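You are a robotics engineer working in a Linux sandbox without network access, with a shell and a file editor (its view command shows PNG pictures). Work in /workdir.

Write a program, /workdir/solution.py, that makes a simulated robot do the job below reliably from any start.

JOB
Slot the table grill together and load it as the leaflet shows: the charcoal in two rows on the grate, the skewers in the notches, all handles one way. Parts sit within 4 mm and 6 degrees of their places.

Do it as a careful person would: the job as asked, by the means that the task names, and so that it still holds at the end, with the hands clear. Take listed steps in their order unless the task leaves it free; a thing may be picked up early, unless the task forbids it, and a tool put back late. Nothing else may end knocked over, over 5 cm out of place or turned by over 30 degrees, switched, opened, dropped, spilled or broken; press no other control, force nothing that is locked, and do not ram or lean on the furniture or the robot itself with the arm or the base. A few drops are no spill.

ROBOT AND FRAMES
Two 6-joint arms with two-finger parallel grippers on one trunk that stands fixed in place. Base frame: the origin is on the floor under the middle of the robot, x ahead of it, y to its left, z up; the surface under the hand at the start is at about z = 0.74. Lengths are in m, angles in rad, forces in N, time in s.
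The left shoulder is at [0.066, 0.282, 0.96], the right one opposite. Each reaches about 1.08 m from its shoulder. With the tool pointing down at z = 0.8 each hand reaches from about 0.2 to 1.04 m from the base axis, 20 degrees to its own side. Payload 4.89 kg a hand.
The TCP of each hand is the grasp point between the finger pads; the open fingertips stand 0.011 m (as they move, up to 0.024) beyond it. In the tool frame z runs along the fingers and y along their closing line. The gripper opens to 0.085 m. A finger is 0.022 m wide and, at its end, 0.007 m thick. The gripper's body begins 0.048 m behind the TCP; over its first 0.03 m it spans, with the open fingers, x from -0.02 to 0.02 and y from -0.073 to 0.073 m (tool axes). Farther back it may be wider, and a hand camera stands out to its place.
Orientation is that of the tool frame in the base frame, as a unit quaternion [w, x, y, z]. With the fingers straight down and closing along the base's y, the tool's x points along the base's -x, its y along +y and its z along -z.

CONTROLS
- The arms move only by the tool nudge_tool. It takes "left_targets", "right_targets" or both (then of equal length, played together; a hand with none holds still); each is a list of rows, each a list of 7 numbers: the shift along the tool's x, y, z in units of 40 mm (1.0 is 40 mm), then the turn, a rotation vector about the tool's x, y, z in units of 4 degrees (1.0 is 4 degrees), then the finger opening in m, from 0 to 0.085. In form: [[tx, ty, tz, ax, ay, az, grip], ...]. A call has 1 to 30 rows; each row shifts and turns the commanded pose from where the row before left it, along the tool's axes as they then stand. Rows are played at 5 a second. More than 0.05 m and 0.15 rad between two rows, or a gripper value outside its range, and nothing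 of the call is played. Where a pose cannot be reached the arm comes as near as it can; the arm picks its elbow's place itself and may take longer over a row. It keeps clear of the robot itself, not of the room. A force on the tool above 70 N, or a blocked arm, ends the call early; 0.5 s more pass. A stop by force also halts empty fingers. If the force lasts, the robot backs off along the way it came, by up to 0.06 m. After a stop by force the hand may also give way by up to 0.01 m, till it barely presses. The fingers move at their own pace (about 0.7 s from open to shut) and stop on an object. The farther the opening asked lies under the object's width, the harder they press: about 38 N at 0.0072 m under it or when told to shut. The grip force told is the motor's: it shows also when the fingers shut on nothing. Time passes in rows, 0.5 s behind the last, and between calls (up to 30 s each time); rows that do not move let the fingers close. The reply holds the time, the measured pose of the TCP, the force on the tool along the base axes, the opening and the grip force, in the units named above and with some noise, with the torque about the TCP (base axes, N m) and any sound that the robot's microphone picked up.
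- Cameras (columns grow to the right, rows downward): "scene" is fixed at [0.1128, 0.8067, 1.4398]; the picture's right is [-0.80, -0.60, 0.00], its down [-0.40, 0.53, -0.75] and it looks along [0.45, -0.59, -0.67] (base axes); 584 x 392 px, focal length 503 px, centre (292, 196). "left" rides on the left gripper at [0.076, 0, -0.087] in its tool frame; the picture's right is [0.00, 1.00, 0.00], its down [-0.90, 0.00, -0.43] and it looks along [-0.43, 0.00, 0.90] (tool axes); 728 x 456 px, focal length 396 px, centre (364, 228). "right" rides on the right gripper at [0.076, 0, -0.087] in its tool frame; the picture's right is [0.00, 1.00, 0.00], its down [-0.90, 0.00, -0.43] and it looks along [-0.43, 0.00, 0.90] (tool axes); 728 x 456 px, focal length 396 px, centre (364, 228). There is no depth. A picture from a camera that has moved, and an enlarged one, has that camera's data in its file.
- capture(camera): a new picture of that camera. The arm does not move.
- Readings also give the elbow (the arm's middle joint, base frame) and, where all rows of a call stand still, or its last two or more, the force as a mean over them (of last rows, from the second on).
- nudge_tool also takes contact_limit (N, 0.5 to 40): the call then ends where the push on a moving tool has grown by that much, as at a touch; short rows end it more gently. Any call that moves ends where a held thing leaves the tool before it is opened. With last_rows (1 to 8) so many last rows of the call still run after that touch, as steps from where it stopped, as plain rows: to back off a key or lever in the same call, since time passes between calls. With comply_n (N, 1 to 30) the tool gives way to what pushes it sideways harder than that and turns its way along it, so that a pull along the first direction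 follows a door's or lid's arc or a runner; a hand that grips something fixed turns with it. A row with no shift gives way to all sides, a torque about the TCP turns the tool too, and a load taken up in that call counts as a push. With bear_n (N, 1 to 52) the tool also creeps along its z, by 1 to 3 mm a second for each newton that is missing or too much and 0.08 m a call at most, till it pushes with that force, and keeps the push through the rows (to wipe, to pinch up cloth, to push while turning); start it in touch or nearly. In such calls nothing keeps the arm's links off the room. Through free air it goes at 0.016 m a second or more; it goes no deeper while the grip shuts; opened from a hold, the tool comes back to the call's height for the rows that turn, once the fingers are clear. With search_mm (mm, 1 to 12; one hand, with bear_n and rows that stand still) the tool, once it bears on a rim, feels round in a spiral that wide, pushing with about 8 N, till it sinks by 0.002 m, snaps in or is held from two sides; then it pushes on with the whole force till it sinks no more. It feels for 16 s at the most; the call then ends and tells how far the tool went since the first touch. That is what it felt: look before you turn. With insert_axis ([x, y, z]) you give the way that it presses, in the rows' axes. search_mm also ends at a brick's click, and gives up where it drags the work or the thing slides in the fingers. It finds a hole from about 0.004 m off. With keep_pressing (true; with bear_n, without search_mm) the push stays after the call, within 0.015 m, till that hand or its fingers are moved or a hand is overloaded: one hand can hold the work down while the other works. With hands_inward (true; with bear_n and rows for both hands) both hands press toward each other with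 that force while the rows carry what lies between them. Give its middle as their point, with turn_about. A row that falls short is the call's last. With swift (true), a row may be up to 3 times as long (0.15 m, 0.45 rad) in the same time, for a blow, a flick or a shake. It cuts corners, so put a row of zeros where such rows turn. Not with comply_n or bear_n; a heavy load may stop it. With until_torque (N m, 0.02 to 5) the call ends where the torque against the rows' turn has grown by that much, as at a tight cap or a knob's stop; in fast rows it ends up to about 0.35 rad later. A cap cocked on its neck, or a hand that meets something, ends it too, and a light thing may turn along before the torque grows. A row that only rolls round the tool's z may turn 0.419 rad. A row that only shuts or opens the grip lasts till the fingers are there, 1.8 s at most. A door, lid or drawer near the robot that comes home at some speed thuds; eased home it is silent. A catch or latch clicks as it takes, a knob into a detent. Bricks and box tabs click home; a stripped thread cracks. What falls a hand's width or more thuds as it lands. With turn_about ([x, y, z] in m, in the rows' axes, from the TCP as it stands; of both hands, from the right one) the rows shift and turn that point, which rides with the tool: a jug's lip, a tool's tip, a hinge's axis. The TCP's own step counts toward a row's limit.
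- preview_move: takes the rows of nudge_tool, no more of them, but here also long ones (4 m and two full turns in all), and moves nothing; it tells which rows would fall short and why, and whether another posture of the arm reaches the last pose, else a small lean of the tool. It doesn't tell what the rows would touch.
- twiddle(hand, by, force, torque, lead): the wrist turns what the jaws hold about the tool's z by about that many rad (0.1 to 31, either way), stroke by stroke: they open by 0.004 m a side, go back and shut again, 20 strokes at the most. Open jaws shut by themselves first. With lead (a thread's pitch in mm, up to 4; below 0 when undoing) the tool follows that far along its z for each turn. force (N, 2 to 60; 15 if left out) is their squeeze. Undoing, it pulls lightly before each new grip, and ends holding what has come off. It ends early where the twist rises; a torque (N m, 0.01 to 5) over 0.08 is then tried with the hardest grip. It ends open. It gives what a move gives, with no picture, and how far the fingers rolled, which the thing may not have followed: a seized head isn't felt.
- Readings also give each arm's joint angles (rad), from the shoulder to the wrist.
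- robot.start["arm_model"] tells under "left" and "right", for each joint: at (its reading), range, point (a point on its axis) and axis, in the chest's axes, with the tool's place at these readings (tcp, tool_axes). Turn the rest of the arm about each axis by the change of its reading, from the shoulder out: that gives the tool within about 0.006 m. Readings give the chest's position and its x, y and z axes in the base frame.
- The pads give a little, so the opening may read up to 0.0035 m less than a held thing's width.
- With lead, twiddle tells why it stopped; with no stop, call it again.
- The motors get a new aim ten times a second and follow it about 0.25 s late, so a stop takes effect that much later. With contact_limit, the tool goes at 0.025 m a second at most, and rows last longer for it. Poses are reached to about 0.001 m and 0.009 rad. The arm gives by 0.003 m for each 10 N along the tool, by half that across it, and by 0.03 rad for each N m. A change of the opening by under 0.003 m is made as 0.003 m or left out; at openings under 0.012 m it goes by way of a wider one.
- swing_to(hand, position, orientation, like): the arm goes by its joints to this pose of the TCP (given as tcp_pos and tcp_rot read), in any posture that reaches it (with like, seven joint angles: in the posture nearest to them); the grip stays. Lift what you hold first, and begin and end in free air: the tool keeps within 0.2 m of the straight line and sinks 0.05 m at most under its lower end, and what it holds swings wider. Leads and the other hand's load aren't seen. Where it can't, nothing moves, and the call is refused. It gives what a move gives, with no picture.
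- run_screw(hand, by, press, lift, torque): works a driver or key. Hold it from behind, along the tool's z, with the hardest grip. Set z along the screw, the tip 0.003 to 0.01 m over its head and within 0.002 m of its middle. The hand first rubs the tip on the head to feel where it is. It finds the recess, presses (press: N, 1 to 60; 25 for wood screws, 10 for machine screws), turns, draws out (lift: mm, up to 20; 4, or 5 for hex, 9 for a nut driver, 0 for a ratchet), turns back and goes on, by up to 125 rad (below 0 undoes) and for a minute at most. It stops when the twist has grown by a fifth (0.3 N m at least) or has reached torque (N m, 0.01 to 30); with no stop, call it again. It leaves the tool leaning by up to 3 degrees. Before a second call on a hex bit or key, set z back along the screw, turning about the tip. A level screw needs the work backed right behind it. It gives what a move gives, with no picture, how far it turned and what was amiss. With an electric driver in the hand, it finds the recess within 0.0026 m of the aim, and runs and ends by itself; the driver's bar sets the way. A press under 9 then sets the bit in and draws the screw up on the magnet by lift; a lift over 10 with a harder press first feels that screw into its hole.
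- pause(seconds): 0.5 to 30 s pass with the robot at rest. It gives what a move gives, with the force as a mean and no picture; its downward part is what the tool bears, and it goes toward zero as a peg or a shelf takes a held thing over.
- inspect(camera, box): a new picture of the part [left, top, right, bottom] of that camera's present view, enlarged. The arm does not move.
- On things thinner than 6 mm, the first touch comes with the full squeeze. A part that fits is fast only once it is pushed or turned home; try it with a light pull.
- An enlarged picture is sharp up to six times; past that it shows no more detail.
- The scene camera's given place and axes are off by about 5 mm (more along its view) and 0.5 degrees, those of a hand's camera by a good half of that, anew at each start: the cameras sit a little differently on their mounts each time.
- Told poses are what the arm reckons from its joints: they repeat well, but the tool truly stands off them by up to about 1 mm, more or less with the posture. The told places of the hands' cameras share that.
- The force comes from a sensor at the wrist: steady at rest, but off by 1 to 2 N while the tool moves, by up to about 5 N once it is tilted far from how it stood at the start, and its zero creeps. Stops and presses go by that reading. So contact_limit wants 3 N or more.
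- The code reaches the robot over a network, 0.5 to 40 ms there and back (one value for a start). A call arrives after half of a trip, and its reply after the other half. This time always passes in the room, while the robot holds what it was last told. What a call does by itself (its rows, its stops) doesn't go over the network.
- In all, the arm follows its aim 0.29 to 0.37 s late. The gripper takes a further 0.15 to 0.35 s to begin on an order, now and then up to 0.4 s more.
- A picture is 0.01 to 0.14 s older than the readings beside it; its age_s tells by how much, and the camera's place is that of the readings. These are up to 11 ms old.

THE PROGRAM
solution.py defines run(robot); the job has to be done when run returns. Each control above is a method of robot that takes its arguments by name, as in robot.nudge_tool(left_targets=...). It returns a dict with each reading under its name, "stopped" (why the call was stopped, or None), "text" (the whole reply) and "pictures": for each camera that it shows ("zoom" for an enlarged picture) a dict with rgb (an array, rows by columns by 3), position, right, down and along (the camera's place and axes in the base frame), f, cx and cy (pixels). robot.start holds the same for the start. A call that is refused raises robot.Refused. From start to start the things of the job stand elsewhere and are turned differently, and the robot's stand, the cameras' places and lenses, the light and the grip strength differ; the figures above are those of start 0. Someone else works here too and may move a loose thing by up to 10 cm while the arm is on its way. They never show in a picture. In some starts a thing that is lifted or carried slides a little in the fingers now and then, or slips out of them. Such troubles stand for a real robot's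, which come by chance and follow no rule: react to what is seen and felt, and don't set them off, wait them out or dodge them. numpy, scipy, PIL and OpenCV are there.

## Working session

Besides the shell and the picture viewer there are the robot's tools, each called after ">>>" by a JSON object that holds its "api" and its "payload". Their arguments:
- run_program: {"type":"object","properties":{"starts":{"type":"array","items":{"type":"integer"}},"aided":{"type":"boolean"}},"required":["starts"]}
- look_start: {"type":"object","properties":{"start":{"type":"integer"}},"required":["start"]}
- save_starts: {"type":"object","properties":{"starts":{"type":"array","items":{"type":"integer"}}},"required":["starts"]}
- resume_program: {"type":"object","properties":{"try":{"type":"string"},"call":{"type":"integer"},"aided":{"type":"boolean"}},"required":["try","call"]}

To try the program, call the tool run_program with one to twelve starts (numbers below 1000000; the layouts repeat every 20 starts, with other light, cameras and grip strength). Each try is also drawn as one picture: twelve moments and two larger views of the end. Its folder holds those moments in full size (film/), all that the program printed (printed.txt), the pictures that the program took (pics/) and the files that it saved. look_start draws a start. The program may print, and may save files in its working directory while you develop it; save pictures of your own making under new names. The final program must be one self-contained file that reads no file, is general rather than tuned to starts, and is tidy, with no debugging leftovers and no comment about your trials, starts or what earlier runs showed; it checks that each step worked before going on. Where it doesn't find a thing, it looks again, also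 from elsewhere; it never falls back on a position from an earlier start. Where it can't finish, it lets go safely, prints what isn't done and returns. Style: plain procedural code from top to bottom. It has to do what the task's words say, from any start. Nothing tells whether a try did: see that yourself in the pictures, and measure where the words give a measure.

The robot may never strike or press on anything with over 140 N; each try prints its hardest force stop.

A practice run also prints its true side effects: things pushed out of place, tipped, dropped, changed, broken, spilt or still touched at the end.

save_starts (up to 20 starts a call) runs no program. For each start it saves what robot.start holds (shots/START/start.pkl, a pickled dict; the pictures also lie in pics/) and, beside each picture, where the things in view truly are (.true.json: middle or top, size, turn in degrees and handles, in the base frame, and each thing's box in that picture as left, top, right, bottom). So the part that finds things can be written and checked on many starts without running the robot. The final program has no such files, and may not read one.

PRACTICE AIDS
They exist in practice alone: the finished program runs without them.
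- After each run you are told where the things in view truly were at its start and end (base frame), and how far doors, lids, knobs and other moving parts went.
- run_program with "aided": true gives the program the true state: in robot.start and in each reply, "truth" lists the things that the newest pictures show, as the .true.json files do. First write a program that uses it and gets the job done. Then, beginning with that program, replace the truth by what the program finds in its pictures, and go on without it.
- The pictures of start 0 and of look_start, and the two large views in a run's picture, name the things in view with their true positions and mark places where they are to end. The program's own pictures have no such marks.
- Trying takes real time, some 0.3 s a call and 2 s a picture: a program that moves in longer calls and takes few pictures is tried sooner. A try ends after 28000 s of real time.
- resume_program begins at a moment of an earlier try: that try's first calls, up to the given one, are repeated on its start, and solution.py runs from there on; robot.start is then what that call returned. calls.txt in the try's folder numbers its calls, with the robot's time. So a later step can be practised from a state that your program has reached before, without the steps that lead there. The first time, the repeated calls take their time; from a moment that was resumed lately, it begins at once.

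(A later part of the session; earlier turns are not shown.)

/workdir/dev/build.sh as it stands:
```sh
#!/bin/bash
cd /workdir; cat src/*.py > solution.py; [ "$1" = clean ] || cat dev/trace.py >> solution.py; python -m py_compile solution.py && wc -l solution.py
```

```bash
cd /workdir && dev/build.sh clean && wc -l solution.py && grep -n -i -E "truth|trace|inject|open\(|pickle|json" solution.py; sed -n 1,330p solution.py
```

```text
1284 solution.py
1284 solution.py
"""Slot the table grill together and load it with charcoal and skewers.

The hand cameras survey the table and are calibrated on the grill's base. Parts are located by laying models of
their edges over the pictures. Each step of the leaflet is then: find the part, look again from close by, pick it,
measure it in the hand, lower it under a force limit, and check it in its place.
"""

import collections
import itertools
import math

import cv2
import numpy as np
from scipy.optimize import least_squares
from scipy.spatial.transform import Rotation

MM = 0.001
DEG = math.pi / 180


# ---------------------------------------------------------------- poses

def pose(position=(0, 0, 0), turn=(0, 0, 0)):
    """4 x 4 pose from a position and a rotation vector."""
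    matrix = np.eye(4)
    matrix[:3, :3] = cv2.Rodrigues(np.array(turn, float))[0]
    matrix[:3, 3] = position
    return matrix


def upright(x, y, z, yaw=0.0):
    return pose((x, y, z), (0, 0, yaw))


def inverse(matrix):
    return np.linalg.inv(matrix)


def carry(matrix, points):
    return np.asarray(points, float) @ matrix[:3, :3].T + matrix[:3, 3]


def shifted(matrix, shift):
    """The pose moved along the base axes."""
    return pose(shift) @ matrix


def turn_of(matrix):
    return Rotation.from_matrix(matrix[:3, :3]).as_rotvec()


def yaw_of(matrix):
    """Heading of a part or of the tool, read from its y axis."""
    return math.atan2(-matrix[0, 1], matrix[1, 1])


def wrap(angle, period=2 * math.pi):
    return (angle + period / 2) % period - period / 2


def unit(vectors):
    vectors = np.asarray(vectors, float)
    return vectors / (np.linalg.norm(vectors, axis=-1, keepdims=True) + 1e-12)


def gap_between(first, second):
    """Distance and angle between two poses."""
    step = inverse(first) @ second
    return np.linalg.norm(step[:3, 3]), np.linalg.norm(turn_of(step))


def tool_down(x, y, z, yaw=0.0, lean=0.0):
    """Tool pose with the fingers down; a lean tips them toward the heading."""
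    return upright(x, y, z, yaw) @ pose(turn=(0, math.pi - lean, 0))


# ---------------------------------------------------------------- shapes
# A shape is a set of edges (for matching with pictures) and of boxes (for hiding and
# touching), written in mm. An edge is: start, end, the normals of its two faces and the
# radius it is rounded with. The flank of a round bar has no faces and a signed radius.

UP, NONE = np.array([0.0, 0.0, 1.0]), np.zeros(3)


def prism_edges(outline, low, high, radius=0.0, corners=True):
    """Edges of an upright prism over an anticlockwise outline."""
    points = np.array([(x, y, 0.0) for x, y in outline])
    walls = unit(np.cross(np.roll(points, -1, 0) - points, UP))
    edges = []
    for start, end, wall, before in zip(points, np.roll(points, -1, 0), walls, np.roll(walls, 1, 0)):
        for height, face in ((low + radius, -UP), (high - radius, UP)):
            inset = height * UP - radius * wall
            edges.append((start + inset, end + inset, wall, face, radius))
        if corners:
            edges.append((start + low * UP, start + high * UP, wall, before, 0.0))
    return edges


def block_edges(box):
    x0, x1, y0, y1, z0, z1 = box
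    return prism_edges([(x0, y0), (x1, y0), (x1, y1), (x0, y1)], z0, z1)


def bar_edges(start, end, radius):
    return [(start, end, NONE, NONE, side * radius) for side in (-1, 1)]


def rounded_outline(half_x, half_y, radius, steps=3):
    outline = []
    for quarter, (sx, sy) in enumerate(((1, 1), (-1, 1), (-1, -1), (1, -1))):
        for angle in (quarter + np.linspace(0, 1, steps + 1)) * math.pi / 2:
            outline.append((sx * (half_x - radius) + radius * math.cos(angle),
                            sy * (half_y - radius) + radius * math.sin(angle)))
    return outline


def swap_axes(edges, order):
    return [tuple(np.asarray(item)[order] for item in edge[:4]) + edge[4:] for edge in edges]


def make_shape(edges, boxes, dark=False):
    """The shape in m. Its skin is a string of balls (place and radius) along the edges."""
    start, end, face_a, face_b, radius = (np.array(column, float) for column in zip(*edges))
    skin = np.vstack([np.linspace([*first, abs(size)], [*last, abs(size)], 2 + int(np.linalg.norm(last - first) / 6))
                      for first, last, size in zip(start, end, radius)])
    return dict(start=start * MM, end=end * MM, face_a=face_a, face_b=face_b, radius=radius * MM, skin=skin * MM,
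                boxes=np.reshape(boxes, (-1, 3, 2)) * MM, dark=dark)


def base_shape():
    edges = prism_edges(rounded_outline(75, 135, 14), 3, 10, radius=2, corners=False)
    boxes = []
    for side in (-1, 1):
        boxes.append((side * 46.25 - 2.25, side * 46.25 + 2.25, -40.5, 40.5, 10, 15))
        boxes += [(-65.7, 65.7, side * 112 + y, side * 112 + y + 4, 10, 26) for y in (-7.7, 3.7)]
        boxes += [(x, x + 7.3, side * 112 - 7.7, side * 112 + 7.7, 10, 22) for x in (-73, 65.7)]
    edges += [edge for box in boxes for edge in block_edges(box) if edge[3][2] > 0]
    return make_shape(edges, boxes + [(-73, 73, -124, 124, 3.5, 9.5), (-64, 64, -133, 133, 3.5, 9.5)], dark=True)


def plate_shape(half, height, top_cuts, foot_cuts):
    """A standing 3 mm plate. A cut is: place, width, depth, width and depth of its chamfer."""
    def border(cuts, sense):
        line = []
        for place, width, depth, flare, drop in sorted(cuts, reverse=sense < 0):
            flank = [(width / 2 + flare, 0), (width / 2, drop), (width / 2, depth)]
            line += [(place - sense * off, down) for off, down in flank]
            line += [(place + sense * off, down) for off, down in flank[::-1]]
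        return [(-sense * half, 0)] + line + [(sense * half, 0)]

    outline = border(foot_cuts, 1) + [(y, height - down) for y, down in border(top_cuts, -1)]
    stops = sorted({-half, half} | {cut[0] + side * cut[1] / 2 for cut in top_cuts + foot_cuts for side in (-1, 1)})
    boxes = []
    for y0, y1 in zip(stops, stops[1:]):
        low, high = (sum(cut[2] for cut in cuts if y0 < cut[0] < y1) for cuts in (foot_cuts, top_cuts))
        boxes.append((-1.5, 1.5, y0, y1, low, height - (high or 4)))
    return make_shape(swap_axes(prism_edges(outline, -1.5, 1.5), [2, 0, 1]), boxes)


def pan_shape():
    rim = [(x, y, 19) for x, y in rounded_outline(41.4, 98.9, 5, 1)]
    edges = [edge for start, end in zip(rim, rim[1:] + rim[:1]) for edge in bar_edges(start, end, 1)]
    walls = [(x, x + 2, -95, 95, 1, 17.5) for x in (-42.4, 40.4)]
    walls += [(-37, 37, y, y + 2, 1, 17.5) for y in (-99.9, 97.9)]
    return make_shape(edges, walls + [(-40, 40, -97, 97, 0, 3)])


def grate_shape():
    bars = [(x - 3, x + 3, -90.5, 90.5, 19, 22) for x in np.linspace(-33, 33, 8)]
    ends = [(-36, 36, y, y + 3, 0, 46) for y in (-93.5, 90.5)]
    edges = [edge for bar in bars for edge in block_edges(bar) if edge[0][1] != edge[1][1]]
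    return make_shape(edges + [edge for end in ends for edge in block_edges(end)], bars + ends, dark=True)


def cube_shape():
    box = (-12, 12, -12, 12, 0.6, 24.7)
    return make_shape(block_edges(box), [box], dark=True)


def skewer_shape():
    """Along x, from the handle to the point, with the middle of the meat at the origin."""
    bars = [(-124, -79, 6.8), (-75, -41, 1.8), (-27, 27, 11.5), (41, 66, 1.8)]
    edges = [edge for x0, x1, radius in bars for edge in bar_edges((x0, 0, 0), (x1, 0, 0), radius)]
    edges += [((30.5 * end, -4, 0), (30.5 * end, 4, 0), NONE, NONE, 7.8 * end) for end in (-1, 1)]
    ring = [(6.8 * math.cos(angle), 6.8 * math.sin(angle)) for angle in np.arange(8) * math.pi / 4]
    edges += swap_axes(prism_edges(ring, -126.5, -76.5, radius=1, corners=False), [2, 0, 1])
    boxes = [(-125, -78, -4.5, 4.5, -4.5, 4.5), (-77, 78, -1.4, 1.4, -1.4, 1.4), (-34, 34, -8, 8, -8, 8)]
    return make_shape(edges, boxes)


def fingertip(opening):
    """How far the fingertips stand beyond the TCP."""
    return min(24.0, math.sqrt(57.06 ** 2 - (opening / MM / 2 - 5) ** 2) - 32.4) * MM


def gripper_shape(opening):
    """The boxes of the gripper's body and fingers, in the tool frame."""
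    half, tip = opening / MM / 2, fingertip(opening) / MM
    links = ((11, half, half + 7, 36, 0), (11, half + 1, half + 14, 42, 5), (15, half + 1, half + 20, 46, 30),
             (20, 12, half + 26, 66, 42), (20, 12, max(half + 32, 62), 100, 56))
    boxes = [(-width, width, *sorted((side * inner, side * outer)), tip - high, tip - low)
             for width, inner, outer, high, low in links for side in (-1, 1)]
    return dict(boxes=np.reshape(boxes + [(-38, 38, -45, 45, -140, -55)], (-1, 3, 2)) * MM)


CAMERA_BOX = np.array([[(50, 100), (-25, 25), (-125, -70)]]) * MM
SHAPES = {
    "base": base_shape(),
    "end plate": plate_shape(65, 85, [(y, 4, 35, 3, 3.5) for y in (-50, 50)], []),
    "ash pan": pan_shape(),
    "grate": grate_shape(),
    "cube": cube_shape(),
    "side plate": plate_shape(130, 75, [(y, 5.6, 12, 4, 5) for y in range(-90, 91, 36)],
                              [(y, 4, 30, 4, 5) for y in (-112, 112)]),
    "skewer": skewer_shape(),
}


# ---------------------------------------------------------------- matching shapes with pictures

EDGE_CONTRAST = 0.035
HEADINGS = 8
RECENT = []


def project(picture, points, camera=None):
    """Pixel places of points given in the base frame."""
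    seen = carry(inverse(picture["camera"] if camera is None else camera), points)
    return seen[..., :2] / np.maximum(seen[..., 2:], 0.01) * picture["f"] + picture["centre"]


def hidden(points, eye, bodies):
    """Which points one of the bodies (pairs of shape and pose) hides from the eye."""
    covered = np.zeros(len(points), bool)
    for shape, place in bodies:
        local = carry(inverse(place), points)
        ray = carry(inverse(place), eye) - local + 1e-9
        limits = shape["boxes"] + np.array([0.3, -0.3]) * MM
        hits = np.sort((limits[None] - local[:, None, :, None]) / ray[:, None, :, None], -1)
        covered |= (np.maximum(hits[..., 0].max(-1), 0) < np.minimum(hits[..., 1].min(-1), 1)).any(1)
    return covered


def visible_edges(picture, shape, place, bodies=(), camera=None):
    """Samples of the edges in view: points in the part's frame, outward normals in the picture, weights."""
    camera = picture["camera"] if camera is None else camera
    start, end = shape["start"], shape["end"]
    ends = project(picture, carry(place, np.stack([start, end])), camera)
    pixels = np.linalg.norm(ends[1] - ends[0], axis=1)
    counts = np.where(pixels > 3, np.ceil(np.sqrt(np.minimum(pixels, 900)) * np.minimum(1, pixels / 10)), 0).astype(int)
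    edge = np.repeat(np.arange(len(counts)), counts)
    share = (np.arange(len(edge)) - (np.cumsum(counts) - counts)[edge] + 1) / (counts[edge] + 1)
    tangent = unit(end - start)[edge]
    points = start[edge] + (end - start)[edge] * share[:, None]
    face_a, face_b, radius = shape["face_a"][edge], shape["face_b"][edge], shape["radius"][edge]

    view = unit(carry(inverse(place), camera[:3, 3]) - points)
    outward = unit(np.cross(tangent, view))
    flank = ~face_a.any(1)
    outward *= np.where(flank, np.sign(radius), np.sign(((face_a + face_b) * outward).sum(1)))[:, None]
    points = points + outward * abs(radius)[:, None]
    facing_a, facing_b = (face_a * view).sum(1) > 0, (face_b * view).sum(1) > 0
    contour = flank | (facing_a != facing_b)
    keep = contour | (facing_a & facing_b & (radius == 0))

    spots = project(picture, carry(place, points), camera)
    along = unit(project(picture, carry(place, points + tangent * 1e-4), camera) - spots)
    normals = along[:, ::-1] * (-1, 1)
    outside = project(picture, carry(place, points + outward * 1e-4), camera)
    normals *= np.sign(((outside - spots) * normals).sum(1))[:, None]
    keep &= ((spots > 4) & (spots < np.array(picture["rgb"].shape[1::-1]) - 5)).all(1)
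    keep[keep] = ~hidden(carry(place, points[keep]), camera[:3, 3], [(shape, place), *bodies])
    return dict(points=points[keep], normals=normals[keep], contour=contour[keep],
                weights=np.where(contour, 1.0, 0.5)[keep])


def derived(picture):
    """The store of images made from a picture. Only the last few pictures keep theirs."""
    if "derived" not in picture:
        picture["derived"] = {}
        RECENT.append(picture)
        if len(RECENT) > 3:
            del RECENT.pop(0)["derived"]
    return picture["derived"]


def edge_maps(picture, reach):
    """For each heading of an edge, how well each pixel has such an edge within reach."""
    maps = derived(picture).setdefault("edges", {})
    if 0 not in maps:
        # On a logarithmic scale, contrast does not hang on the light.
        smooth = cv2.GaussianBlur(np.log(picture["rgb"].astype(np.float32) + 25), (0, 0), 0.9)
        gx, gy = cv2.Sobel(smooth, -1, 1, 0, scale=0.125), cv2.Sobel(smooth, -1, 0, 1, scale=0.125)
        mean = np.full((1, 3), 1 / 3, np.float32)
        xx, yy, xy = (cv2.transform(product, mean) for product in (gx * gx, gy * gy, gx * gy))
        power = xx + yy + 1e-9
        strength = power / (power + EDGE_CONTRAST ** 2)
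        maps[0] = [np.uint8(255 * strength * np.maximum(((xx - yy) * math.cos(angle) + 2 * xy * math.sin(angle))
                                                        / power, 0) ** 2)
                   for angle in np.arange(HEADINGS) * 2 * math.pi / HEADINGS]
    if reach not in maps:
        disc = cv2.getStructuringElement(cv2.MORPH_ELLIPSE, (reach + 1 | 1,) * 2)
        maps[reach] = np.stack([cv2.blur(cv2.dilate(layer, disc), (reach + 1 | 1,) * 2) for layer in maps[0]])
    return maps[reach]


def moved_poses(frame, steps):
    """The poses that steps (shift and rotation vector, in the frame's axes) lead to from a frame."""
    moves = np.tile(np.eye(4), (len(steps), 1, 1))
    moves[:, :3, :3] = Rotation.from_rotvec(steps[:, 3:]).as_matrix()
    moves[:, :3, 3] = steps[:, :3]
    return frame @ moves


def edge_scorer(picture, shape, guess, pivot, bodies):
    """Two functions of steps from the guess: where the shape's edges then lie, and how well they meet the picture's."""
    samples = visible_edges(picture, shape, guess, [*bodies, picture["gripper"]])
    if len(samples["points"]) < 6:
        return None
    chosen = np.random.default_rng(0).permutation(len(samples["points"]))[:200]
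    points = np.c_[carry(inverse(pivot), carry(guess, samples["points"][chosen])), np.ones(len(chosen))]
    weights = (samples["weights"][chosen] / samples["weights"][chosen].sum() / 255).astype(np.float32)
    heading = np.arctan2(samples["normals"][chosen, 1], samples["normals"][chosen, 0])
    layer = np.round(heading / math.pi * HEADINGS).astype(np.int32) % HEADINGS
    lens = np.array([[picture["f"], 0, picture["centre"][0] + 0.5, 0], [0, picture["f"], picture["centre"][1] + 0.5, 0],
                     [0, 0, 1, 0]]) @ inverse(picture["camera"])
    rows, columns = picture["rgb"].shape[:2]

    def spots(steps):
        seen = (lens @ moved_poses(pivot, steps)).astype(np.float32) @ points.T.astype(np.float32)
```

>>> {"api": "run_program", "payload": {"starts": [400,401,402,403,404,405,406,407,408,409,410,411], "aided": false}}

```text
start 400: the program ran to its end; ended at 836 s after 463 calls; force stops 0; side effects: none; picture: runs/023_start400/film.png
truly, at the start (base frame, m): grill base middle [0.601, 0.127, 0.753], turned -87.0 degrees; green end plate middle [0.64, 0.44, 0.794], turned -91.0 degrees; notched side plate middle [0.708, 0.439, 0.789], turned -91.0 degrees; green end plate middle [0.606, 0.441, 0.794], turned -91.0 degrees; notched side plate middle [0.674, 0.439, 0.789], turned -91.0 degrees; ash pan middle [0.539, 0.442, 0.758], turned -91.0 degrees; fire grate middle [0.436, 0.444, 0.771], turned -91.0 degrees; charcoal cube middle [0.451, 0.267, 0.752], turned -69.0 degrees; charcoal cube middle [0.424, 0.158, 0.756], turned -88.0 degrees; charcoal cube middle [0.424, 0.102, 0.756], turned -92.0 degrees; charcoal cube middle [0.382, -0.124, 0.752], turned 117.0 degrees; charcoal cube middle [0.373, 0.215, 0.752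], turned -129.0 degrees; charcoal cube middle [0.474, 0.158, 0.756], turned -93.0 degrees; charcoal cube middle [0.474, 0.102, 0.756], turned -86.0 degrees; charcoal cube middle [0.371, 0.047, 0.752], turned 161.0 degrees; beef skewer middle [0.588, -0.063, 0.76], turned -93.0 degrees
truly, at the end (base frame, m): grill base middle [0.601, 0.127, 0.753], turned -87.0 degrees; green end plate middle [0.607, 0.015, 0.792], turned -177.0 degrees; notched side plate middle [0.651, 0.129, 0.807], turned 93.0 degrees; green end plate middle [0.595, 0.239, 0.792], turned -177.0 degrees; notched side plate middle [0.55, 0.124, 0.807], turned 93.0 degrees; ash pan middle [0.6, 0.128, 0.76], turned 93.0 degrees; fire grate middle [0.601, 0.127, 0.777], turned 93.0 degrees; charcoal cube middle [0.582, 0.148, 0.788], turned -87.0 degrees; charcoal cube middle [0.615, 0.192, 0.788], turned -177.0 degrees; charcoal cube middle [0.619, 0.106, 0.788], turned -87.0 degrees; charcoal cube middle [0.579, 0.19, 0.788], turned 94.0 degrees; charcoal cube middle [0.585, 0.105, 0.788], turned -87.0 degrees; charcoal cube middle [0.621, 0.064, 0.788], turned -177.0 degrees; charcoal cube middle [0.616, 0.15, 0.788], turned -87.0 degrees; charcoal cube middle [0.587, 0.061, 0.788], turned -177.0 degrees; beef skewer middle [0.573, 0.18, 0.835], turned -87.0 degrees
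The grill is put together and loaded.

start 401: the program ran to its end; ended at 832 s after 464 calls; force stops 0; side effects: none; picture: runs/023_start401/film.png
truly, at the start (base frame, m): grill base middle [0.609, -0.013, 0.753], turned -92.0 degrees; green end plate middle [0.648, 0.285, 0.794], turned -90.0 degrees; notched side plate middle [0.716, 0.285, 0.789], turned -90.0 degrees; green end plate middle [0.614, 0.285, 0.794], turned -90.0 degrees; notched side plate middle [0.682, 0.285, 0.789], turned -90.0 degrees; ash pan middle [0.547, 0.285, 0.758], turned -90.0 degrees; fire grate middle [0.444, 0.285, 0.771], turned -90.0 degrees; charcoal cube middle [0.373, -0.024, 0.752], turned -37.0 degrees; charcoal cube middle [0.424, 0.008, 0.756], turned -88.0 degrees; charcoal cube middle [0.424, -0.048, 0.756], turned -92.0 degrees; charcoal cube middle [0.389, -0.232, 0.752], turned 149.0 degrees; charcoal cube middle [0.422, 0.08, 0.756], turned -163.0 degrees; charcoal cube middle [0.474, 0.008, 0.756], turned -93.0 degrees; charcoal cube middle [0.474, -0.048, 0.756], turned -86.0 degrees; charcoal cube middle [0.474, -0.104, 0.756], turned -90.0 degrees; beef skewer middle [0.565, -0.215, 0.76], turned -90.0 degrees
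truly, at the end (base frame, m): grill base middle [0.609, -0.013, 0.753], turned -92.0 degrees; green end plate middle [0.613, 0.099, 0.792], turned -2.0 degrees; notched side plate middle [0.559, -0.011, 0.807], turned -92.0 degrees; green end plate middle [0.605, -0.125, 0.792], turned -2.0 degrees; notched side plate middle [0.659, -0.014, 0.807], turned -92.0 degrees; ash pan middle [0.609, -0.013, 0.76], turned 88.0 degrees; fire grate middle [0.609, -0.012, 0.777], turned -92.0 degrees; charcoal cube middle [0.593, 0.051, 0.788], turned -2.0 degrees; charcoal cube middle [0.628, 0.007, 0.788], turned -92.0 degrees; charcoal cube middle [0.629, 0.05, 0.788], turned -2.0 degrees; charcoal cube middle [0.592, 0.009, 0.788], turned 178.0 degrees; charcoal cube middle [0.59, -0.033, 0.788], turned 178.0 degrees; charcoal cube middle [0.589, -0.075, 0.788], turned -91.0 degrees; charcoal cube middle [0.626, -0.036, 0.788], turned -92.0 degrees; charcoal cube middle [0.626, -0.078, 0.788], turned -2.0 degrees; beef skewer middle [0.589, 0.077, 0.835], turned -92.0 degrees
The grill is put together and loaded.

start 402: the program ran to its end; ended at 816 s after 463 calls; force stops 0; side effects: none; picture: runs/023_start402/film.png
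truly, at the start (base frame, m): grill base middle [0.659, 0.13, 0.753], turned -90.0 degrees; green end plate middle [0.698, 0.435, 0.794], turned -90.0 degrees; notched side plate middle [0.766, 0.435, 0.789], turned -90.0 degrees; green end plate middle [0.664, 0.435, 0.794], turned -90.0 degrees; notched side plate middle [0.732, 0.435, 0.789], turned -90.0 degrees; ash pan middle [0.597, 0.435, 0.758], turned -90.0 degrees; fire grate middle [0.494, 0.435, 0.771], turned -90.0 degrees; charcoal cube middle [0.559, 0.265, 0.752], turned 94.0 degrees; charcoal cube middle [0.474, 0.158, 0.756], turned -88.0 degrees; charcoal cube middle [0.474, 0.102, 0.756], turned -92.0 degrees; charcoal cube middle [0.427, -0.016, 0.752], turned 94.0 degrees; charcoal cube middle [0.771, 0.091, 0.752], turned -21.0 degrees; charcoal cube middle [0.524, 0.158, 0.756], turned -93.0 degrees; charcoal cube middle [0.524, 0.102, 0.756], turned -86.0 degrees; charcoal cube middle [0.425, 0.242, 0.752], turned 1.0 degrees; beef skewer middle [0.619, -0.07, 0.76], turned -89.0 degrees
truly, at the end (base frame, m): grill base middle [0.659, 0.13, 0.753], turned -90.0 degrees; green end plate middle [0.659, 0.242, 0.792], turned -180.0 degrees; notched side plate middle [0.608, 0.13, 0.807], turned -90.0 degrees; green end plate middle [0.659, 0.018, 0.792], turned -180.0 degrees; notched side plate middle [0.709, 0.13, 0.807], turned 90.0 degrees; ash pan middle [0.658, 0.131, 0.76], turned -90.0 degrees; fire grate middle [0.657, 0.13, 0.777], turned 90.0 degrees; charcoal cube middle [0.642, 0.152, 0.788], turned 90.0 degrees; charcoal cube middle [0.676, 0.109, 0.788], turned -90.0 degrees; charcoal cube middle [0.677, 0.067, 0.788], turned -180.0 degrees; charcoal cube middle [0.641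, 0.065, 0.788], turned 89.0 degrees; charcoal cube middle [0.641, 0.194, 0.788], turned 1.0 degrees; charcoal cube middle [0.676, 0.152, 0.788], turned -90.0 degrees; charcoal cube middle [0.677, 0.194, 0.788], turned -180.0 degrees; charcoal cube middle [0.641, 0.108, 0.788], turned 0.0 degrees; beef skewer middle [0.634, 0.077, 0.835], turned -90.0 degrees
The grill is put together and loaded.

start 403: the program ran to its end; ended at 896 s after 488 calls; force stops 0; side effects: none; picture: runs/023_start403/film.png
truly, at the start (base frame, m): grill base middle [0.611, -0.016, 0.753], turned -85.0 degrees; green end plate middle [0.645, 0.289, 0.794], turned -88.0 degrees; notched side plate middle [0.713, 0.292, 0.789], turned -88.0 degrees; green end plate middle [0.611, 0.288, 0.794], turned -88.0 degrees; notched side plate middle [0.679, 0.291, 0.789], turned -88.0 degrees; ash pan middle [0.544, 0.286, 0.758], turned -88.0 degrees; fire grate middle [0.428, 0.327, 0.771], turned 94.0 degrees; charcoal cube middle [0.439, 0.117, 0.752], turned 2.0 degrees; charcoal cube middle [0.427, 0.006, 0.756], turned -89.0 degrees; charcoal cube middle [0.426, -0.05, 0.756], turned -93.0 degrees; charcoal cube middle [0.425, -0.106, 0.756], turned -86.0 degrees; charcoal cube middle [0.478, 0.062, 0.756], turned -90.0 degrees; charcoal cube middle [0.477, 0.006, 0.756], turned -94.0 degrees; charcoal cube middle [0.476, -0.05, 0.756], turned -87.0 degrees; charcoal cube middle [0.389, -0.179, 0.752], turned 88.0 degrees; beef skewer middle [0.565, -0.215, 0.76], turned -90.0 degrees
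truly, at the end (base frame, m): grill base middle [0.611, -0.016, 0.753], turned -85.0 degrees; green end plate middle [0.62, -0.128, 0.792], turned 4.0 degrees; notched side plate middle [0.561, -0.02, 0.807], turned -85.0 degrees; green end plate middle [0.601, 0.095, 0.792], turned 5.0 degrees; notched side plate middle [0.661, -0.013, 0.807], turned -85.0 degrees; ash pan middle [0.611, -0.017, 0.76], turned -86.0 degrees; fire grate middle [0.61, -0.017, 0.777], turned 95.0 degrees; charcoal cube middle [0.592, 0.003, 0.788], turned 5.0 degrees; charcoal cube middle [0.627, 0.008, 0.788], turned -85.0 degrees; charcoal cube middle [0.635, -0.079, 0.788], turned -175.0 degrees; charcoal cube middle [0.63, -0.036, 0.788], turned -86.0 degrees; charcoal cube middle [0.595, -0.04, 0.788], turned -85.0 degrees; charcoal cube middle [0.599, -0.081, 0.788], turned -85.0 degrees; charcoal cube middle [0.624, 0.051, 0.788], turned -175.0 degrees; charcoal cube middle [0.589, 0.046, 0.788], turned 96.0 degrees; beef skewer middle [0.579, 0.071, 0.835], turned -85.0 degrees
The grill is put together and loaded.

start 404: the program ran to its end; ended at 901 s after 475 calls; force stops 0; side effects: none; picture: runs/023_start404/film.png
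truly, at the start (base frame, m): grill base middle [0.603, -0.029, 0.753], turned -91.0 degrees; green end plate middle [0.643, 0.285, 0.794], turned -88.0 degrees; notched side plate middle [0.711, 0.287, 0.789], turned -88.0 degrees; green end plate middle [0.609, 0.283, 0.794], turned -88.0 degrees; notched side plate middle [0.677, 0.286, 0.789], turned -88.0 degrees; ash pan middle [0.542, 0.281, 0.758], turned -88.0 degrees; fire grate middle [0.439, 0.278, 0.771], turned -88.0 degrees; charcoal cube middle [0.735, 0.02, 0.752], turned 140.0 degrees; charcoal cube middle [0.42, 0.013, 0.756], turned -90.0 degrees; charcoal cube middle [0.418, -0.043, 0.756], turned -94.0 degrees; charcoal cube middle [0.456, -0.158, 0.752], turned 100.0 degrees; charcoal cube middle [0.473, 0.067, 0.756], turned -91.0 degrees; charcoal cube middle [0.47, 0.011, 0.756], turned -95.0 degrees; charcoal cube middle [0.468, -0.045, 0.756], turned -88.0 degrees; charcoal cube middle [0.383, -0.296, 0.752], turned -68.0 degrees; beef skewer middle [0.565, -0.215, 0.76], turned -90.0 degrees
truly, at the end (base frame, m): grill base middle [0.603, -0.029, 0.753], turned -91.0 degrees; green end plate middle [0.605, 0.083, 0.792], turned -1.0 degrees; notched side plate middle [0.553, -0.028, 0.807], turned 89.0 degrees; green end plate middle [0.601, -0.141, 0.792], turned -1.0 degrees; notched side plate middle [0.653, -0.03, 0.807], turned 89.0 degrees; ash pan middle [0.602, -0.03, 0.76], turned 89.0 degrees; fire grate middle [0.603, -0.03, 0.777], turned 89.0 degrees; charcoal cube middle [0.584, -0.052, 0.788], turned 179.0 degrees; charcoal cube middle [0.62, -0.051, 0.788], turned -91.0 degrees; charcoal cube middle [0.621, 0.036, 0.788], turned 0.0 degrees; charcoal cube middle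 [0.585, -0.093, 0.788], turned 90.0 degrees; charcoal cube middle [0.585, -0.008, 0.788], turned -91.0 degrees; charcoal cube middle [0.621, -0.007, 0.788], turned -91.0 degrees; charcoal cube middle [0.62, -0.094, 0.788], turned -1.0 degrees; charcoal cube middle [0.585, 0.035, 0.788], turned -91.0 degrees; beef skewer middle [0.579, 0.061, 0.835], turned -91.0 degrees
The grill is put together and loaded.

start 405: the program ran to its end; ended at 835 s after 470 calls; force stops 0; side effects: none; picture: runs/023_start405/film.png
truly, at the start (base frame, m): grill base middle [0.765, 0.086, 0.753], turned -88.0 degrees; green end plate middle [0.798, 0.385, 0.794], turned -90.0 degrees; notched side plate middle [0.866, 0.385, 0.789], turned -90.0 degrees; green end plate middle [0.764, 0.385, 0.794], turned -90.0 degrees; notched side plate middle [0.832, 0.385, 0.789], turned -90.0 degrees; ash pan middle [0.697, 0.385, 0.758], turned -90.0 degrees; fire grate middle [0.594, 0.385, 0.771], turned -90.0 degrees; charcoal cube middle [0.569, -0.012, 0.756], turned 37.0 degrees; charcoal cube middle [0.576, 0.108, 0.756], turned -89.0 degrees; charcoal cube middle [0.575, 0.052, 0.756], turned -93.0 degrees; charcoal cube middle [0.525, 0.111, 0.752], turned -46.0 degrees; charcoal cube middle [0.527, 0.216, 0.752], turned 93.0 degrees; charcoal cube middle [0.626, 0.108, 0.756], turned -94.0 degrees; charcoal cube middle [0.625, 0.052, 0.756], turned -87.0 degrees; charcoal cube middle [0.625, -0.004, 0.756], turned -91.0 degrees; beef skewer middle [0.725, -0.115, 0.76], turned -93.0 degrees
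truly, at the end (base frame, m): grill base middle [0.765, 0.086, 0.753], turned -88.0 degrees; green end plate middle [0.76, 0.198, 0.792], turned -178.0 degrees; notched side plate middle [0.715, 0.084, 0.807], turned 92.0 degrees; green end plate middle [0.768, -0.026, 0.792], turned -178.0 degrees; notched side plate middle [0.815, 0.087, 0.807], turned 92.0 degrees; ash pan middle [0.764, 0.085, 0.76], turned 92.0 degrees; fire grate middle [0.765, 0.087, 0.777], turned 92.0 degrees; charcoal cube middle [0.745, 0.15, 0.788], turned 2.0 degrees; charcoal cube middle [0.785, 0.022, 0.788], turned -178.0 degrees; charcoal cube middle [0.78, 0.151, 0.788], turned -178.0 degrees; charcoal cube middle [0.746, 0.108, 0.788], turned -88.0 degrees; charcoal cube middle [0.781, 0.108, 0.788], turned 92.0 degrees; charcoal cube middle [0.75, 0.022, 0.788], turned -88.0 degrees; charcoal cube middle [0.784, 0.064, 0.788], turned -88.0 degrees; charcoal cube middle [0.748, 0.064, 0.788], turned -88.0 degrees; beef skewer middle [0.738, 0.139, 0.835], turned -88.0 degrees
The grill is put together and loaded.

start 406: the program ran to its end; ended at 891 s after 497 calls; force stops 0; side effects: none; picture: runs/023_start406/film.png
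truly, at the start (base frame, m): grill base middle [0.609, -0.02, 0.753], turned -90.0 degrees; green end plate middle [0.648, 0.285, 0.794], turned -90.0 degrees; notched side plate middle [0.716, 0.285, 0.789], turned -90.0 degrees; green end plate middle [0.614, 0.285, 0.794], turned -90.0 degrees; notched side plate middle [0.682, 0.285, 0.789], turned -90.0 degrees; ash pan middle [0.547, 0.285, 0.758], turned -90.0 degrees; fire grate middle [0.444, 0.285, 0.771], turned -90.0 degrees; charcoal cube middle [0.453, 0.089, 0.756], turned -79.0 degrees; charcoal cube middle [0.424, 0.02, 0.756], turned -92.0 degrees; charcoal cube middle [0.42, -0.036, 0.756], turned -96.0 degrees; charcoal cube middle [0.368, -0.225, 0.752], turned -111.0 degrees; charcoal cube middle [0.746, 0.028, 0.752], turned -2.0 degrees; charcoal cube middle [0.474, 0.016, 0.756], turned -97.0 degrees; charcoal cube middle [0.47, -0.04, 0.756], turned -90.0 degrees; charcoal cube middle [0.384, -0.153, 0.752], turned -84.0 degrees; beef skewer middle [0.565, -0.215, 0.76], turned -90.0 degrees
truly, at the end (base frame, m): grill base middle [0.609, -0.02, 0.753], turned -90.0 degrees; green end plate middle [0.609, -0.132, 0.792], turned 0.0 degrees; notched side plate middle [0.559, -0.019, 0.807], turned 90.0 degrees; green end plate middle [0.609, 0.092, 0.792], turned 0.0 degrees; notched side plate middle [0.66, -0.02, 0.807], turned -90.0 degrees; ash pan middle [0.609, -0.019, 0.76], turned 90.0 degrees; fire grate middle [0.608, -0.02, 0.777], turned -90.0 degrees; charcoal cube middle [0.591, 0.044, 0.788], turned -88.0 degrees; charcoal cube middle [0.626, 0.003, 0.788], turned -90.0 degrees; charcoal cube middle [0.627, 0.045, 0.788], turned -180.0 degrees; charcoal cube middle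 [0.59, -0.041, 0.788], turned -89.0 degrees; charcoal cube middle [0.626, -0.041, 0.788], turned 0.0 degrees; charcoal cube middle [0.591, 0.002, 0.788], turned -90.0 degrees; charcoal cube middle [0.627, -0.084, 0.788], turned 180.0 degrees; charcoal cube middle [0.591, -0.084, 0.788], turned -90.0 degrees; beef skewer middle [0.585, 0.071, 0.835], turned -90.0 degrees
The grill is put together and loaded.

start 407: the program ran to its end; ended at 858 s after 464 calls; force stops 0; side effects: none; picture: runs/023_start407/film.png
truly, at the start (base frame, m): grill base middle [0.722, -0.021, 0.753], turned -98.0 degrees; green end plate middle [0.748, 0.285, 0.794], turned -90.0 degrees; notched side plate middle [0.816, 0.285, 0.789], turned -90.0 degrees; green end plate middle [0.714, 0.285, 0.794], turned -90.0 degrees; notched side plate middle [0.782, 0.285, 0.789], turned -90.0 degrees; ash pan middle [0.647, 0.285, 0.758], turned -90.0 degrees; fire grate middle [0.544, 0.285, 0.771], turned -90.0 degrees; charcoal cube middle [0.488, -0.259, 0.752], turned -71.0 degrees; charcoal cube middle [0.524, 0.008, 0.756], turned -88.0 degrees; charcoal cube middle [0.524, -0.048, 0.756], turned -92.0 degrees; charcoal cube middle [0.571, 0.076, 0.756], turned 84.0 degrees; charcoal cube middle [0.567, -0.09, 0.756], turned 115.0 degrees; charcoal cube middle [0.574, 0.008, 0.756], turned -93.0 degrees; charcoal cube middle [0.574, -0.048, 0.756], turned -86.0 degrees; charcoal cube middle [0.478, -0.019, 0.752], turned 161.0 degrees; beef skewer middle [0.665, -0.215, 0.76], turned -90.0 degrees
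truly, at the end (base frame, m): grill base middle [0.722, -0.021, 0.753], turned -98.0 degrees; green end plate middle [0.707, -0.132, 0.792], turned 172.0 degrees; notched side plate middle [0.673, -0.015, 0.807], turned -97.0 degrees; green end plate middle [0.737, 0.09, 0.792], turned 172.0 degrees; notched side plate middle [0.772, -0.028, 0.807], turned -98.0 degrees; ash pan middle [0.722, -0.021, 0.76], turned 83.0 degrees; fire grate middle [0.722, -0.022, 0.777], turned -98.0 degrees; charcoal cube middle [0.708, 0.001, 0.788], turned -98.0 degrees; charcoal cube middle [0.749, 0.041, 0.788], turned -7.0 degrees; charcoal cube middle [0.737, -0.046, 0.788], turned -98.0 degrees; charcoal cube middle [0.732, -0.089, 0.788], turned 171.0 degrees; charcoal cube middle [0.702, -0.041, 0.788], turned 81.0 degrees; charcoal cube middle [0.697, -0.082, 0.788], turned -97.0 degrees; charcoal cube middle [0.743, -0.001, 0.788], turned -8.0 degrees; charcoal cube middle [0.713, 0.044, 0.788], turned 172.0 degrees; beef skewer middle [0.71, 0.071, 0.835], turned -98.0 degrees
The grill is put together and loaded.

start 408: the program ran to its end; ended at 815 s after 462 calls; force stops 0; side effects: none; picture: runs/023_start408/film.png
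truly, at the start (base frame, m): grill base middle [0.661, 0.025, 0.753], turned -91.0 degrees; green end plate middle [0.698, 0.335, 0.794], turned -90.0 degrees; notched side plate middle [0.766, 0.335, 0.789], turned -90.0 degrees; green end plate middle [0.664, 0.335, 0.794], turned -90.0 degrees; notched side plate middle [0.732, 0.335, 0.789], turned -90.0 degrees; ash pan middle [0.597, 0.335, 0.758], turned -90.0 degrees; fire grate middle [0.494, 0.335, 0.771], turned -90.0 degrees; charcoal cube middle [0.518, 0.108, 0.756], turned 23.0 degrees; charcoal cube middle [0.474, 0.058, 0.756], turned -88.0 degrees; charcoal cube middle [0.474, 0.002, 0.756], turned -92.0 degrees; charcoal cube middle [0.474, -0.054, 0.756], turned -85.0 degrees; charcoal cube middle [0.425, 0.144, 0.752], turned 8.0 degrees; charcoal cube middle [0.524, 0.058, 0.756], turned -93.0 degrees; charcoal cube middle [0.524, 0.002, 0.756], turned -86.0 degrees; charcoal cube middle [0.442, -0.122, 0.752], turned 111.0 degrees; beef skewer middle [0.42, -0.296, 0.752], turned -179.0 degrees
truly, at the end (base frame, m): grill base middle [0.661, 0.025, 0.753], turned -91.0 degrees; green end plate middle [0.662, 0.137, 0.792], turned 179.0 degrees; notched side plate middle [0.711, 0.024, 0.807], turned -91.0 degrees; green end plate middle [0.659, -0.087, 0.792], turned 179.0 degrees; notched side plate middle [0.611, 0.025, 0.807], turned -91.0 degrees; ash pan middle [0.661, 0.024, 0.76], turned 89.0 degrees; fire grate middle [0.662, 0.025, 0.777], turned -91.0 degrees; charcoal cube middle [0.679, 0.047, 0.788], turned -1.0 degrees; charcoal cube middle [0.678, 0.002, 0.788], turned -90.0 degrees; charcoal cube middle [0.679, 0.09, 0.788], turned 1.0 degrees; charcoal cube middle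 [0.678, -0.04, 0.788], turned -1.0 degrees; charcoal cube middle [0.644, 0.089, 0.788], turned -1.0 degrees; charcoal cube middle [0.642, -0.039, 0.788], turned -90.0 degrees; charcoal cube middle [0.644, 0.004, 0.788], turned -90.0 degrees; charcoal cube middle [0.644, 0.047, 0.788], turned 89.0 degrees; beef skewer middle [0.635, -0.065, 0.835], turned 89.0 degrees
The grill is put together and loaded.

start 409: the program ran to its end; ended at 842 s after 465 calls; force stops 0; side effects: none; picture: runs/023_start409/film.png
truly, at the start (base frame, m): grill base middle [0.61, -0.017, 0.753], turned -92.0 degrees; green end plate middle [0.648, 0.285, 0.794], turned -90.0 degrees; notched side plate middle [0.716, 0.285, 0.789], turned -90.0 degrees; green end plate middle [0.614, 0.285, 0.794], turned -90.0 degrees; notched side plate middle [0.682, 0.285, 0.789], turned -90.0 degrees; ash pan middle [0.547, 0.285, 0.758], turned -90.0 degrees; fire grate middle [0.444, 0.285, 0.771], turned -90.0 degrees; charcoal cube middle [0.376, -0.129, 0.752], turned -161.0 degrees; charcoal cube middle [0.424, 0.008, 0.756], turned -88.0 degrees; charcoal cube middle [0.424, -0.048, 0.756], turned -92.0 degrees; charcoal cube middle [0.373, -0.035, 0.752], turned -70.0 degrees; charcoal cube middle [0.736, 0.001, 0.752], turned 38.0 degrees; charcoal cube middle [0.474, 0.008, 0.756], turned -93.0 degrees; charcoal cube middle [0.474, -0.048, 0.756], turned -86.0 degrees; charcoal cube middle [0.388, -0.182, 0.752], turned 180.0 degrees; beef skewer middle [0.562, -0.219, 0.76], turned -89.0 degrees
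truly, at the end (base frame, m): grill base middle [0.61, -0.017, 0.753], turned -92.0 degrees; green end plate middle [0.614, 0.095, 0.792], turned -2.0 degrees; notched side plate middle [0.561, -0.016, 0.807], turned 88.0 degrees; green end plate middle [0.607, -0.129, 0.792], turned -2.0 degrees; notched side plate middle [0.661, -0.019, 0.807], turned 88.0 degrees; ash pan middle [0.61, -0.018, 0.76], turned 88.0 degrees; fire grate middle [0.61, -0.017, 0.777], turned 88.0 degrees; charcoal cube middle [0.594, 0.047, 0.788], turned 178.0 degrees; charcoal cube middle [0.627, -0.039, 0.788], turned -92.0 degrees; charcoal cube middle [0.632, 0.047, 0.788], turned 0.0 degrees; charcoal cube middle [0.592, -0.038, 0.788], turned -92.0 degrees; charcoal cube middle [0.593, 0.005, 0.788], turned -2.0 degrees; charcoal cube middle [0.628, 0.004, 0.788], turned -91.0 degrees; charcoal cube middle [0.626, -0.083, 0.788], turned -2.0 degrees; charcoal cube middle [0.591, -0.081, 0.788], turned 178.0 degrees; beef skewer middle [0.588, 0.074, 0.835], turned -92.0 degrees
The grill is put together and loaded.

start 410: the program ran to its end; ended at 832 s after 466 calls; force stops 0; side effects: none; picture: runs/023_start410/film.png
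truly, at the start (base frame, m): grill base middle [0.659, -0.02, 0.753], turned -90.0 degrees; green end plate middle [0.698, 0.285, 0.794], turned -90.0 degrees; notched side plate middle [0.766, 0.285, 0.789], turned -90.0 degrees; green end plate middle [0.664, 0.285, 0.794], turned -90.0 degrees; notched side plate middle [0.732, 0.285, 0.789], turned -90.0 degrees; ash pan middle [0.597, 0.285, 0.758], turned -90.0 degrees; fire grate middle [0.494, 0.285, 0.771], turned -90.0 degrees; charcoal cube middle [0.419, -0.155, 0.752], turned -106.0 degrees; charcoal cube middle [0.469, 0.002, 0.756], turned -76.0 degrees; charcoal cube middle [0.48, -0.053, 0.756], turned -80.0 degrees; charcoal cube middle [0.441, -0.26, 0.752], turned -72.0 degrees; charcoal cube middle [0.556, 0.112, 0.752], turned 160.0 degrees; charcoal cube middle [0.518, 0.013, 0.756], turned -81.0 degrees; charcoal cube middle [0.529, -0.042, 0.756], turned -74.0 degrees; charcoal cube middle [0.773, 0.071, 0.752], turned -158.0 degrees; beef skewer middle [0.623, -0.218, 0.76], turned -88.0 degrees
truly, at the end (base frame, m): grill base middle [0.659, -0.02, 0.753], turned -90.0 degrees; green end plate middle [0.658, 0.092, 0.792], turned 0.0 degrees; notched side plate middle [0.608, -0.02, 0.807], turned 90.0 degrees; green end plate middle [0.658, -0.132, 0.792], turned 0.0 degrees; notched side plate middle [0.709, -0.021, 0.807], turned 90.0 degrees; ash pan middle [0.658, -0.019, 0.76], turned -90.0 degrees; fire grate middle [0.659, -0.018, 0.777], turned 90.0 degrees; charcoal cube middle [0.641, -0.041, 0.788], turned -90.0 degrees; charcoal cube middle [0.676, 0.002, 0.788], turned -90.0 degrees; charcoal cube middle [0.677, 0.045, 0.788], turned 180.0 degrees; charcoal cube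 middle [0.641, 0.001, 0.788], turned -90.0 degrees; charcoal cube middle [0.677, -0.085, 0.788], turned -90.0 degrees; charcoal cube middle [0.64, -0.084, 0.788], turned -90.0 degrees; charcoal cube middle [0.676, -0.041, 0.788], turned -90.0 degrees; charcoal cube middle [0.641, 0.045, 0.788], turned -180.0 degrees; beef skewer middle [0.633, 0.07, 0.835], turned -90.0 degrees
The grill is put together and loaded.

start 411: the program ran to its end; ended at 916 s after 493 calls; force stops 0; side effects: none; picture: runs/023_start411/film.png
truly, at the start (base frame, m): grill base middle [0.762, -0.033, 0.753], turned -89.0 degrees; green end plate middle [0.798, 0.285, 0.794], turned -90.0 degrees; notched side plate middle [0.866, 0.285, 0.789], turned -90.0 degrees; green end plate middle [0.764, 0.285, 0.794], turned -90.0 degrees; notched side plate middle [0.832, 0.285, 0.789], turned -90.0 degrees; ash pan middle [0.697, 0.285, 0.758], turned -90.0 degrees; fire grate middle [0.594, 0.285, 0.771], turned -90.0 degrees; charcoal cube middle [0.573, 0.118, 0.752], turned -177.0 degrees; charcoal cube middle [0.576, -0.002, 0.756], turned -85.0 degrees; charcoal cube middle [0.58, -0.058, 0.756], turned -89.0 degrees; charcoal cube middle [0.54, -0.187, 0.752], turned 140.0 degrees; charcoal cube middle [0.526, 0.129, 0.752], turned 177.0 degrees; charcoal cube middle [0.626, 0.001, 0.756], turned -90.0 degrees; charcoal cube middle [0.63, -0.055, 0.756], turned -83.0 degrees; charcoal cube middle [0.605, -0.099, 0.756], turned -15.0 degrees; beef skewer middle [0.715, -0.215, 0.76], turned -90.0 degrees
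truly, at the end (base frame, m): grill base middle [0.762, -0.033, 0.753], turned -89.0 degrees; green end plate middle [0.761, 0.079, 0.792], turned -179.0 degrees; notched side plate middle [0.712, -0.034, 0.807], turned 90.0 degrees; green end plate middle [0.762, -0.145, 0.792], turned -179.0 degrees; notched side plate middle [0.812, -0.032, 0.807], turned 90.0 degrees; ash pan middle [0.76, -0.033, 0.76], turned -90.0 degrees; fire grate middle [0.761, -0.034, 0.777], turned 90.0 degrees; charcoal cube middle [0.743, 0.032, 0.788], turned -180.0 degrees; charcoal cube middle [0.78, -0.055, 0.788], turned -90.0 degrees; charcoal cube middle [0.78, -0.098, 0.788], turned 180.0 degrees; charcoal cube middle [0.743, -0.012, 0.788], turned -179.0 degrees; charcoal cube middle [0.744, -0.096, 0.788], turned -179.0 degrees; charcoal cube middle [0.779, -0.01, 0.788], turned -90.0 degrees; charcoal cube middle [0.779, 0.031, 0.788], turned -180.0 degrees; charcoal cube middle [0.743, -0.055, 0.788], turned 0.0 degrees; beef skewer middle [0.736, 0.057, 0.835], turned -90.0 degrees
The grill is put together and loaded.
```

```bash
cd /workdir && ls runs/023_start400 runs/023_start400/film; cat runs/023_start400/printed.txt | head -5; grep -il "left the tool\|slip\|thud" runs/023_*/calls.txt; head -5 runs/023_start400/calls.txt; cat dev/fin.py
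```

```text
runs/023_start400:
calls.txt
film
film.png
pics
printed.txt
solution.py

runs/023_start400/film:
00_0s.png
01_25s.png
02_63s.png
03_115s.png
04_145s.png
05_211s.png
06_264s.png
07_365s.png
08_451s.png
09_562s.png
10_773s.png
11_836s.png
The grill is put together and loaded.
1 2.7 s nudge_tool
2 3.9 s nudge_tool
3 7.1 s nudge_tool
4 7.1 s capture
5 9.0 s nudge_tool
# true final errors (mm) from the last pictures' truth
exec(open('/workdir/dev/lab2.py').read())
for run in sorted(os.path.basename(d) for d in glob.glob('/workdir/runs/%s*'%sys.argv[1])):
    N=nums(run)
    if not N: continue
    last={}; B=None
    for n in N[-12:]:
        m=meta(run,n)
        if truth(m,'base') and truth(m,'grate'): last=m
    if not last: continue
    b=truth(last,'base')[0]; B=upright(*b['centre'][:2],TABLE,yaw_of(last['job']['base'])); out=[]
    for kind in COUNTS:
        G=[middle_of(k,p)[:3,3] for k,p in STEPS if k==kind]; e=[];a=[]
        for t in truth(last,kind):
            c=carry(inverse(B),t['centre']); e.append(min(np.linalg.norm(c-g) for g in G)/MM); a.append(abs(wrap(t['yaw']-b['yaw'],90))+(t['tilt'] if kind not in('skewer','cube') else 0))
        if e: out.append('%s(%d) %.1f/%d%s'%(kind[:5],len(e),max(e),max(a),' !!' if max(e)>2.9 or max(a)>3 else ''))
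    print(run[-3:],'  '.join(out))
```

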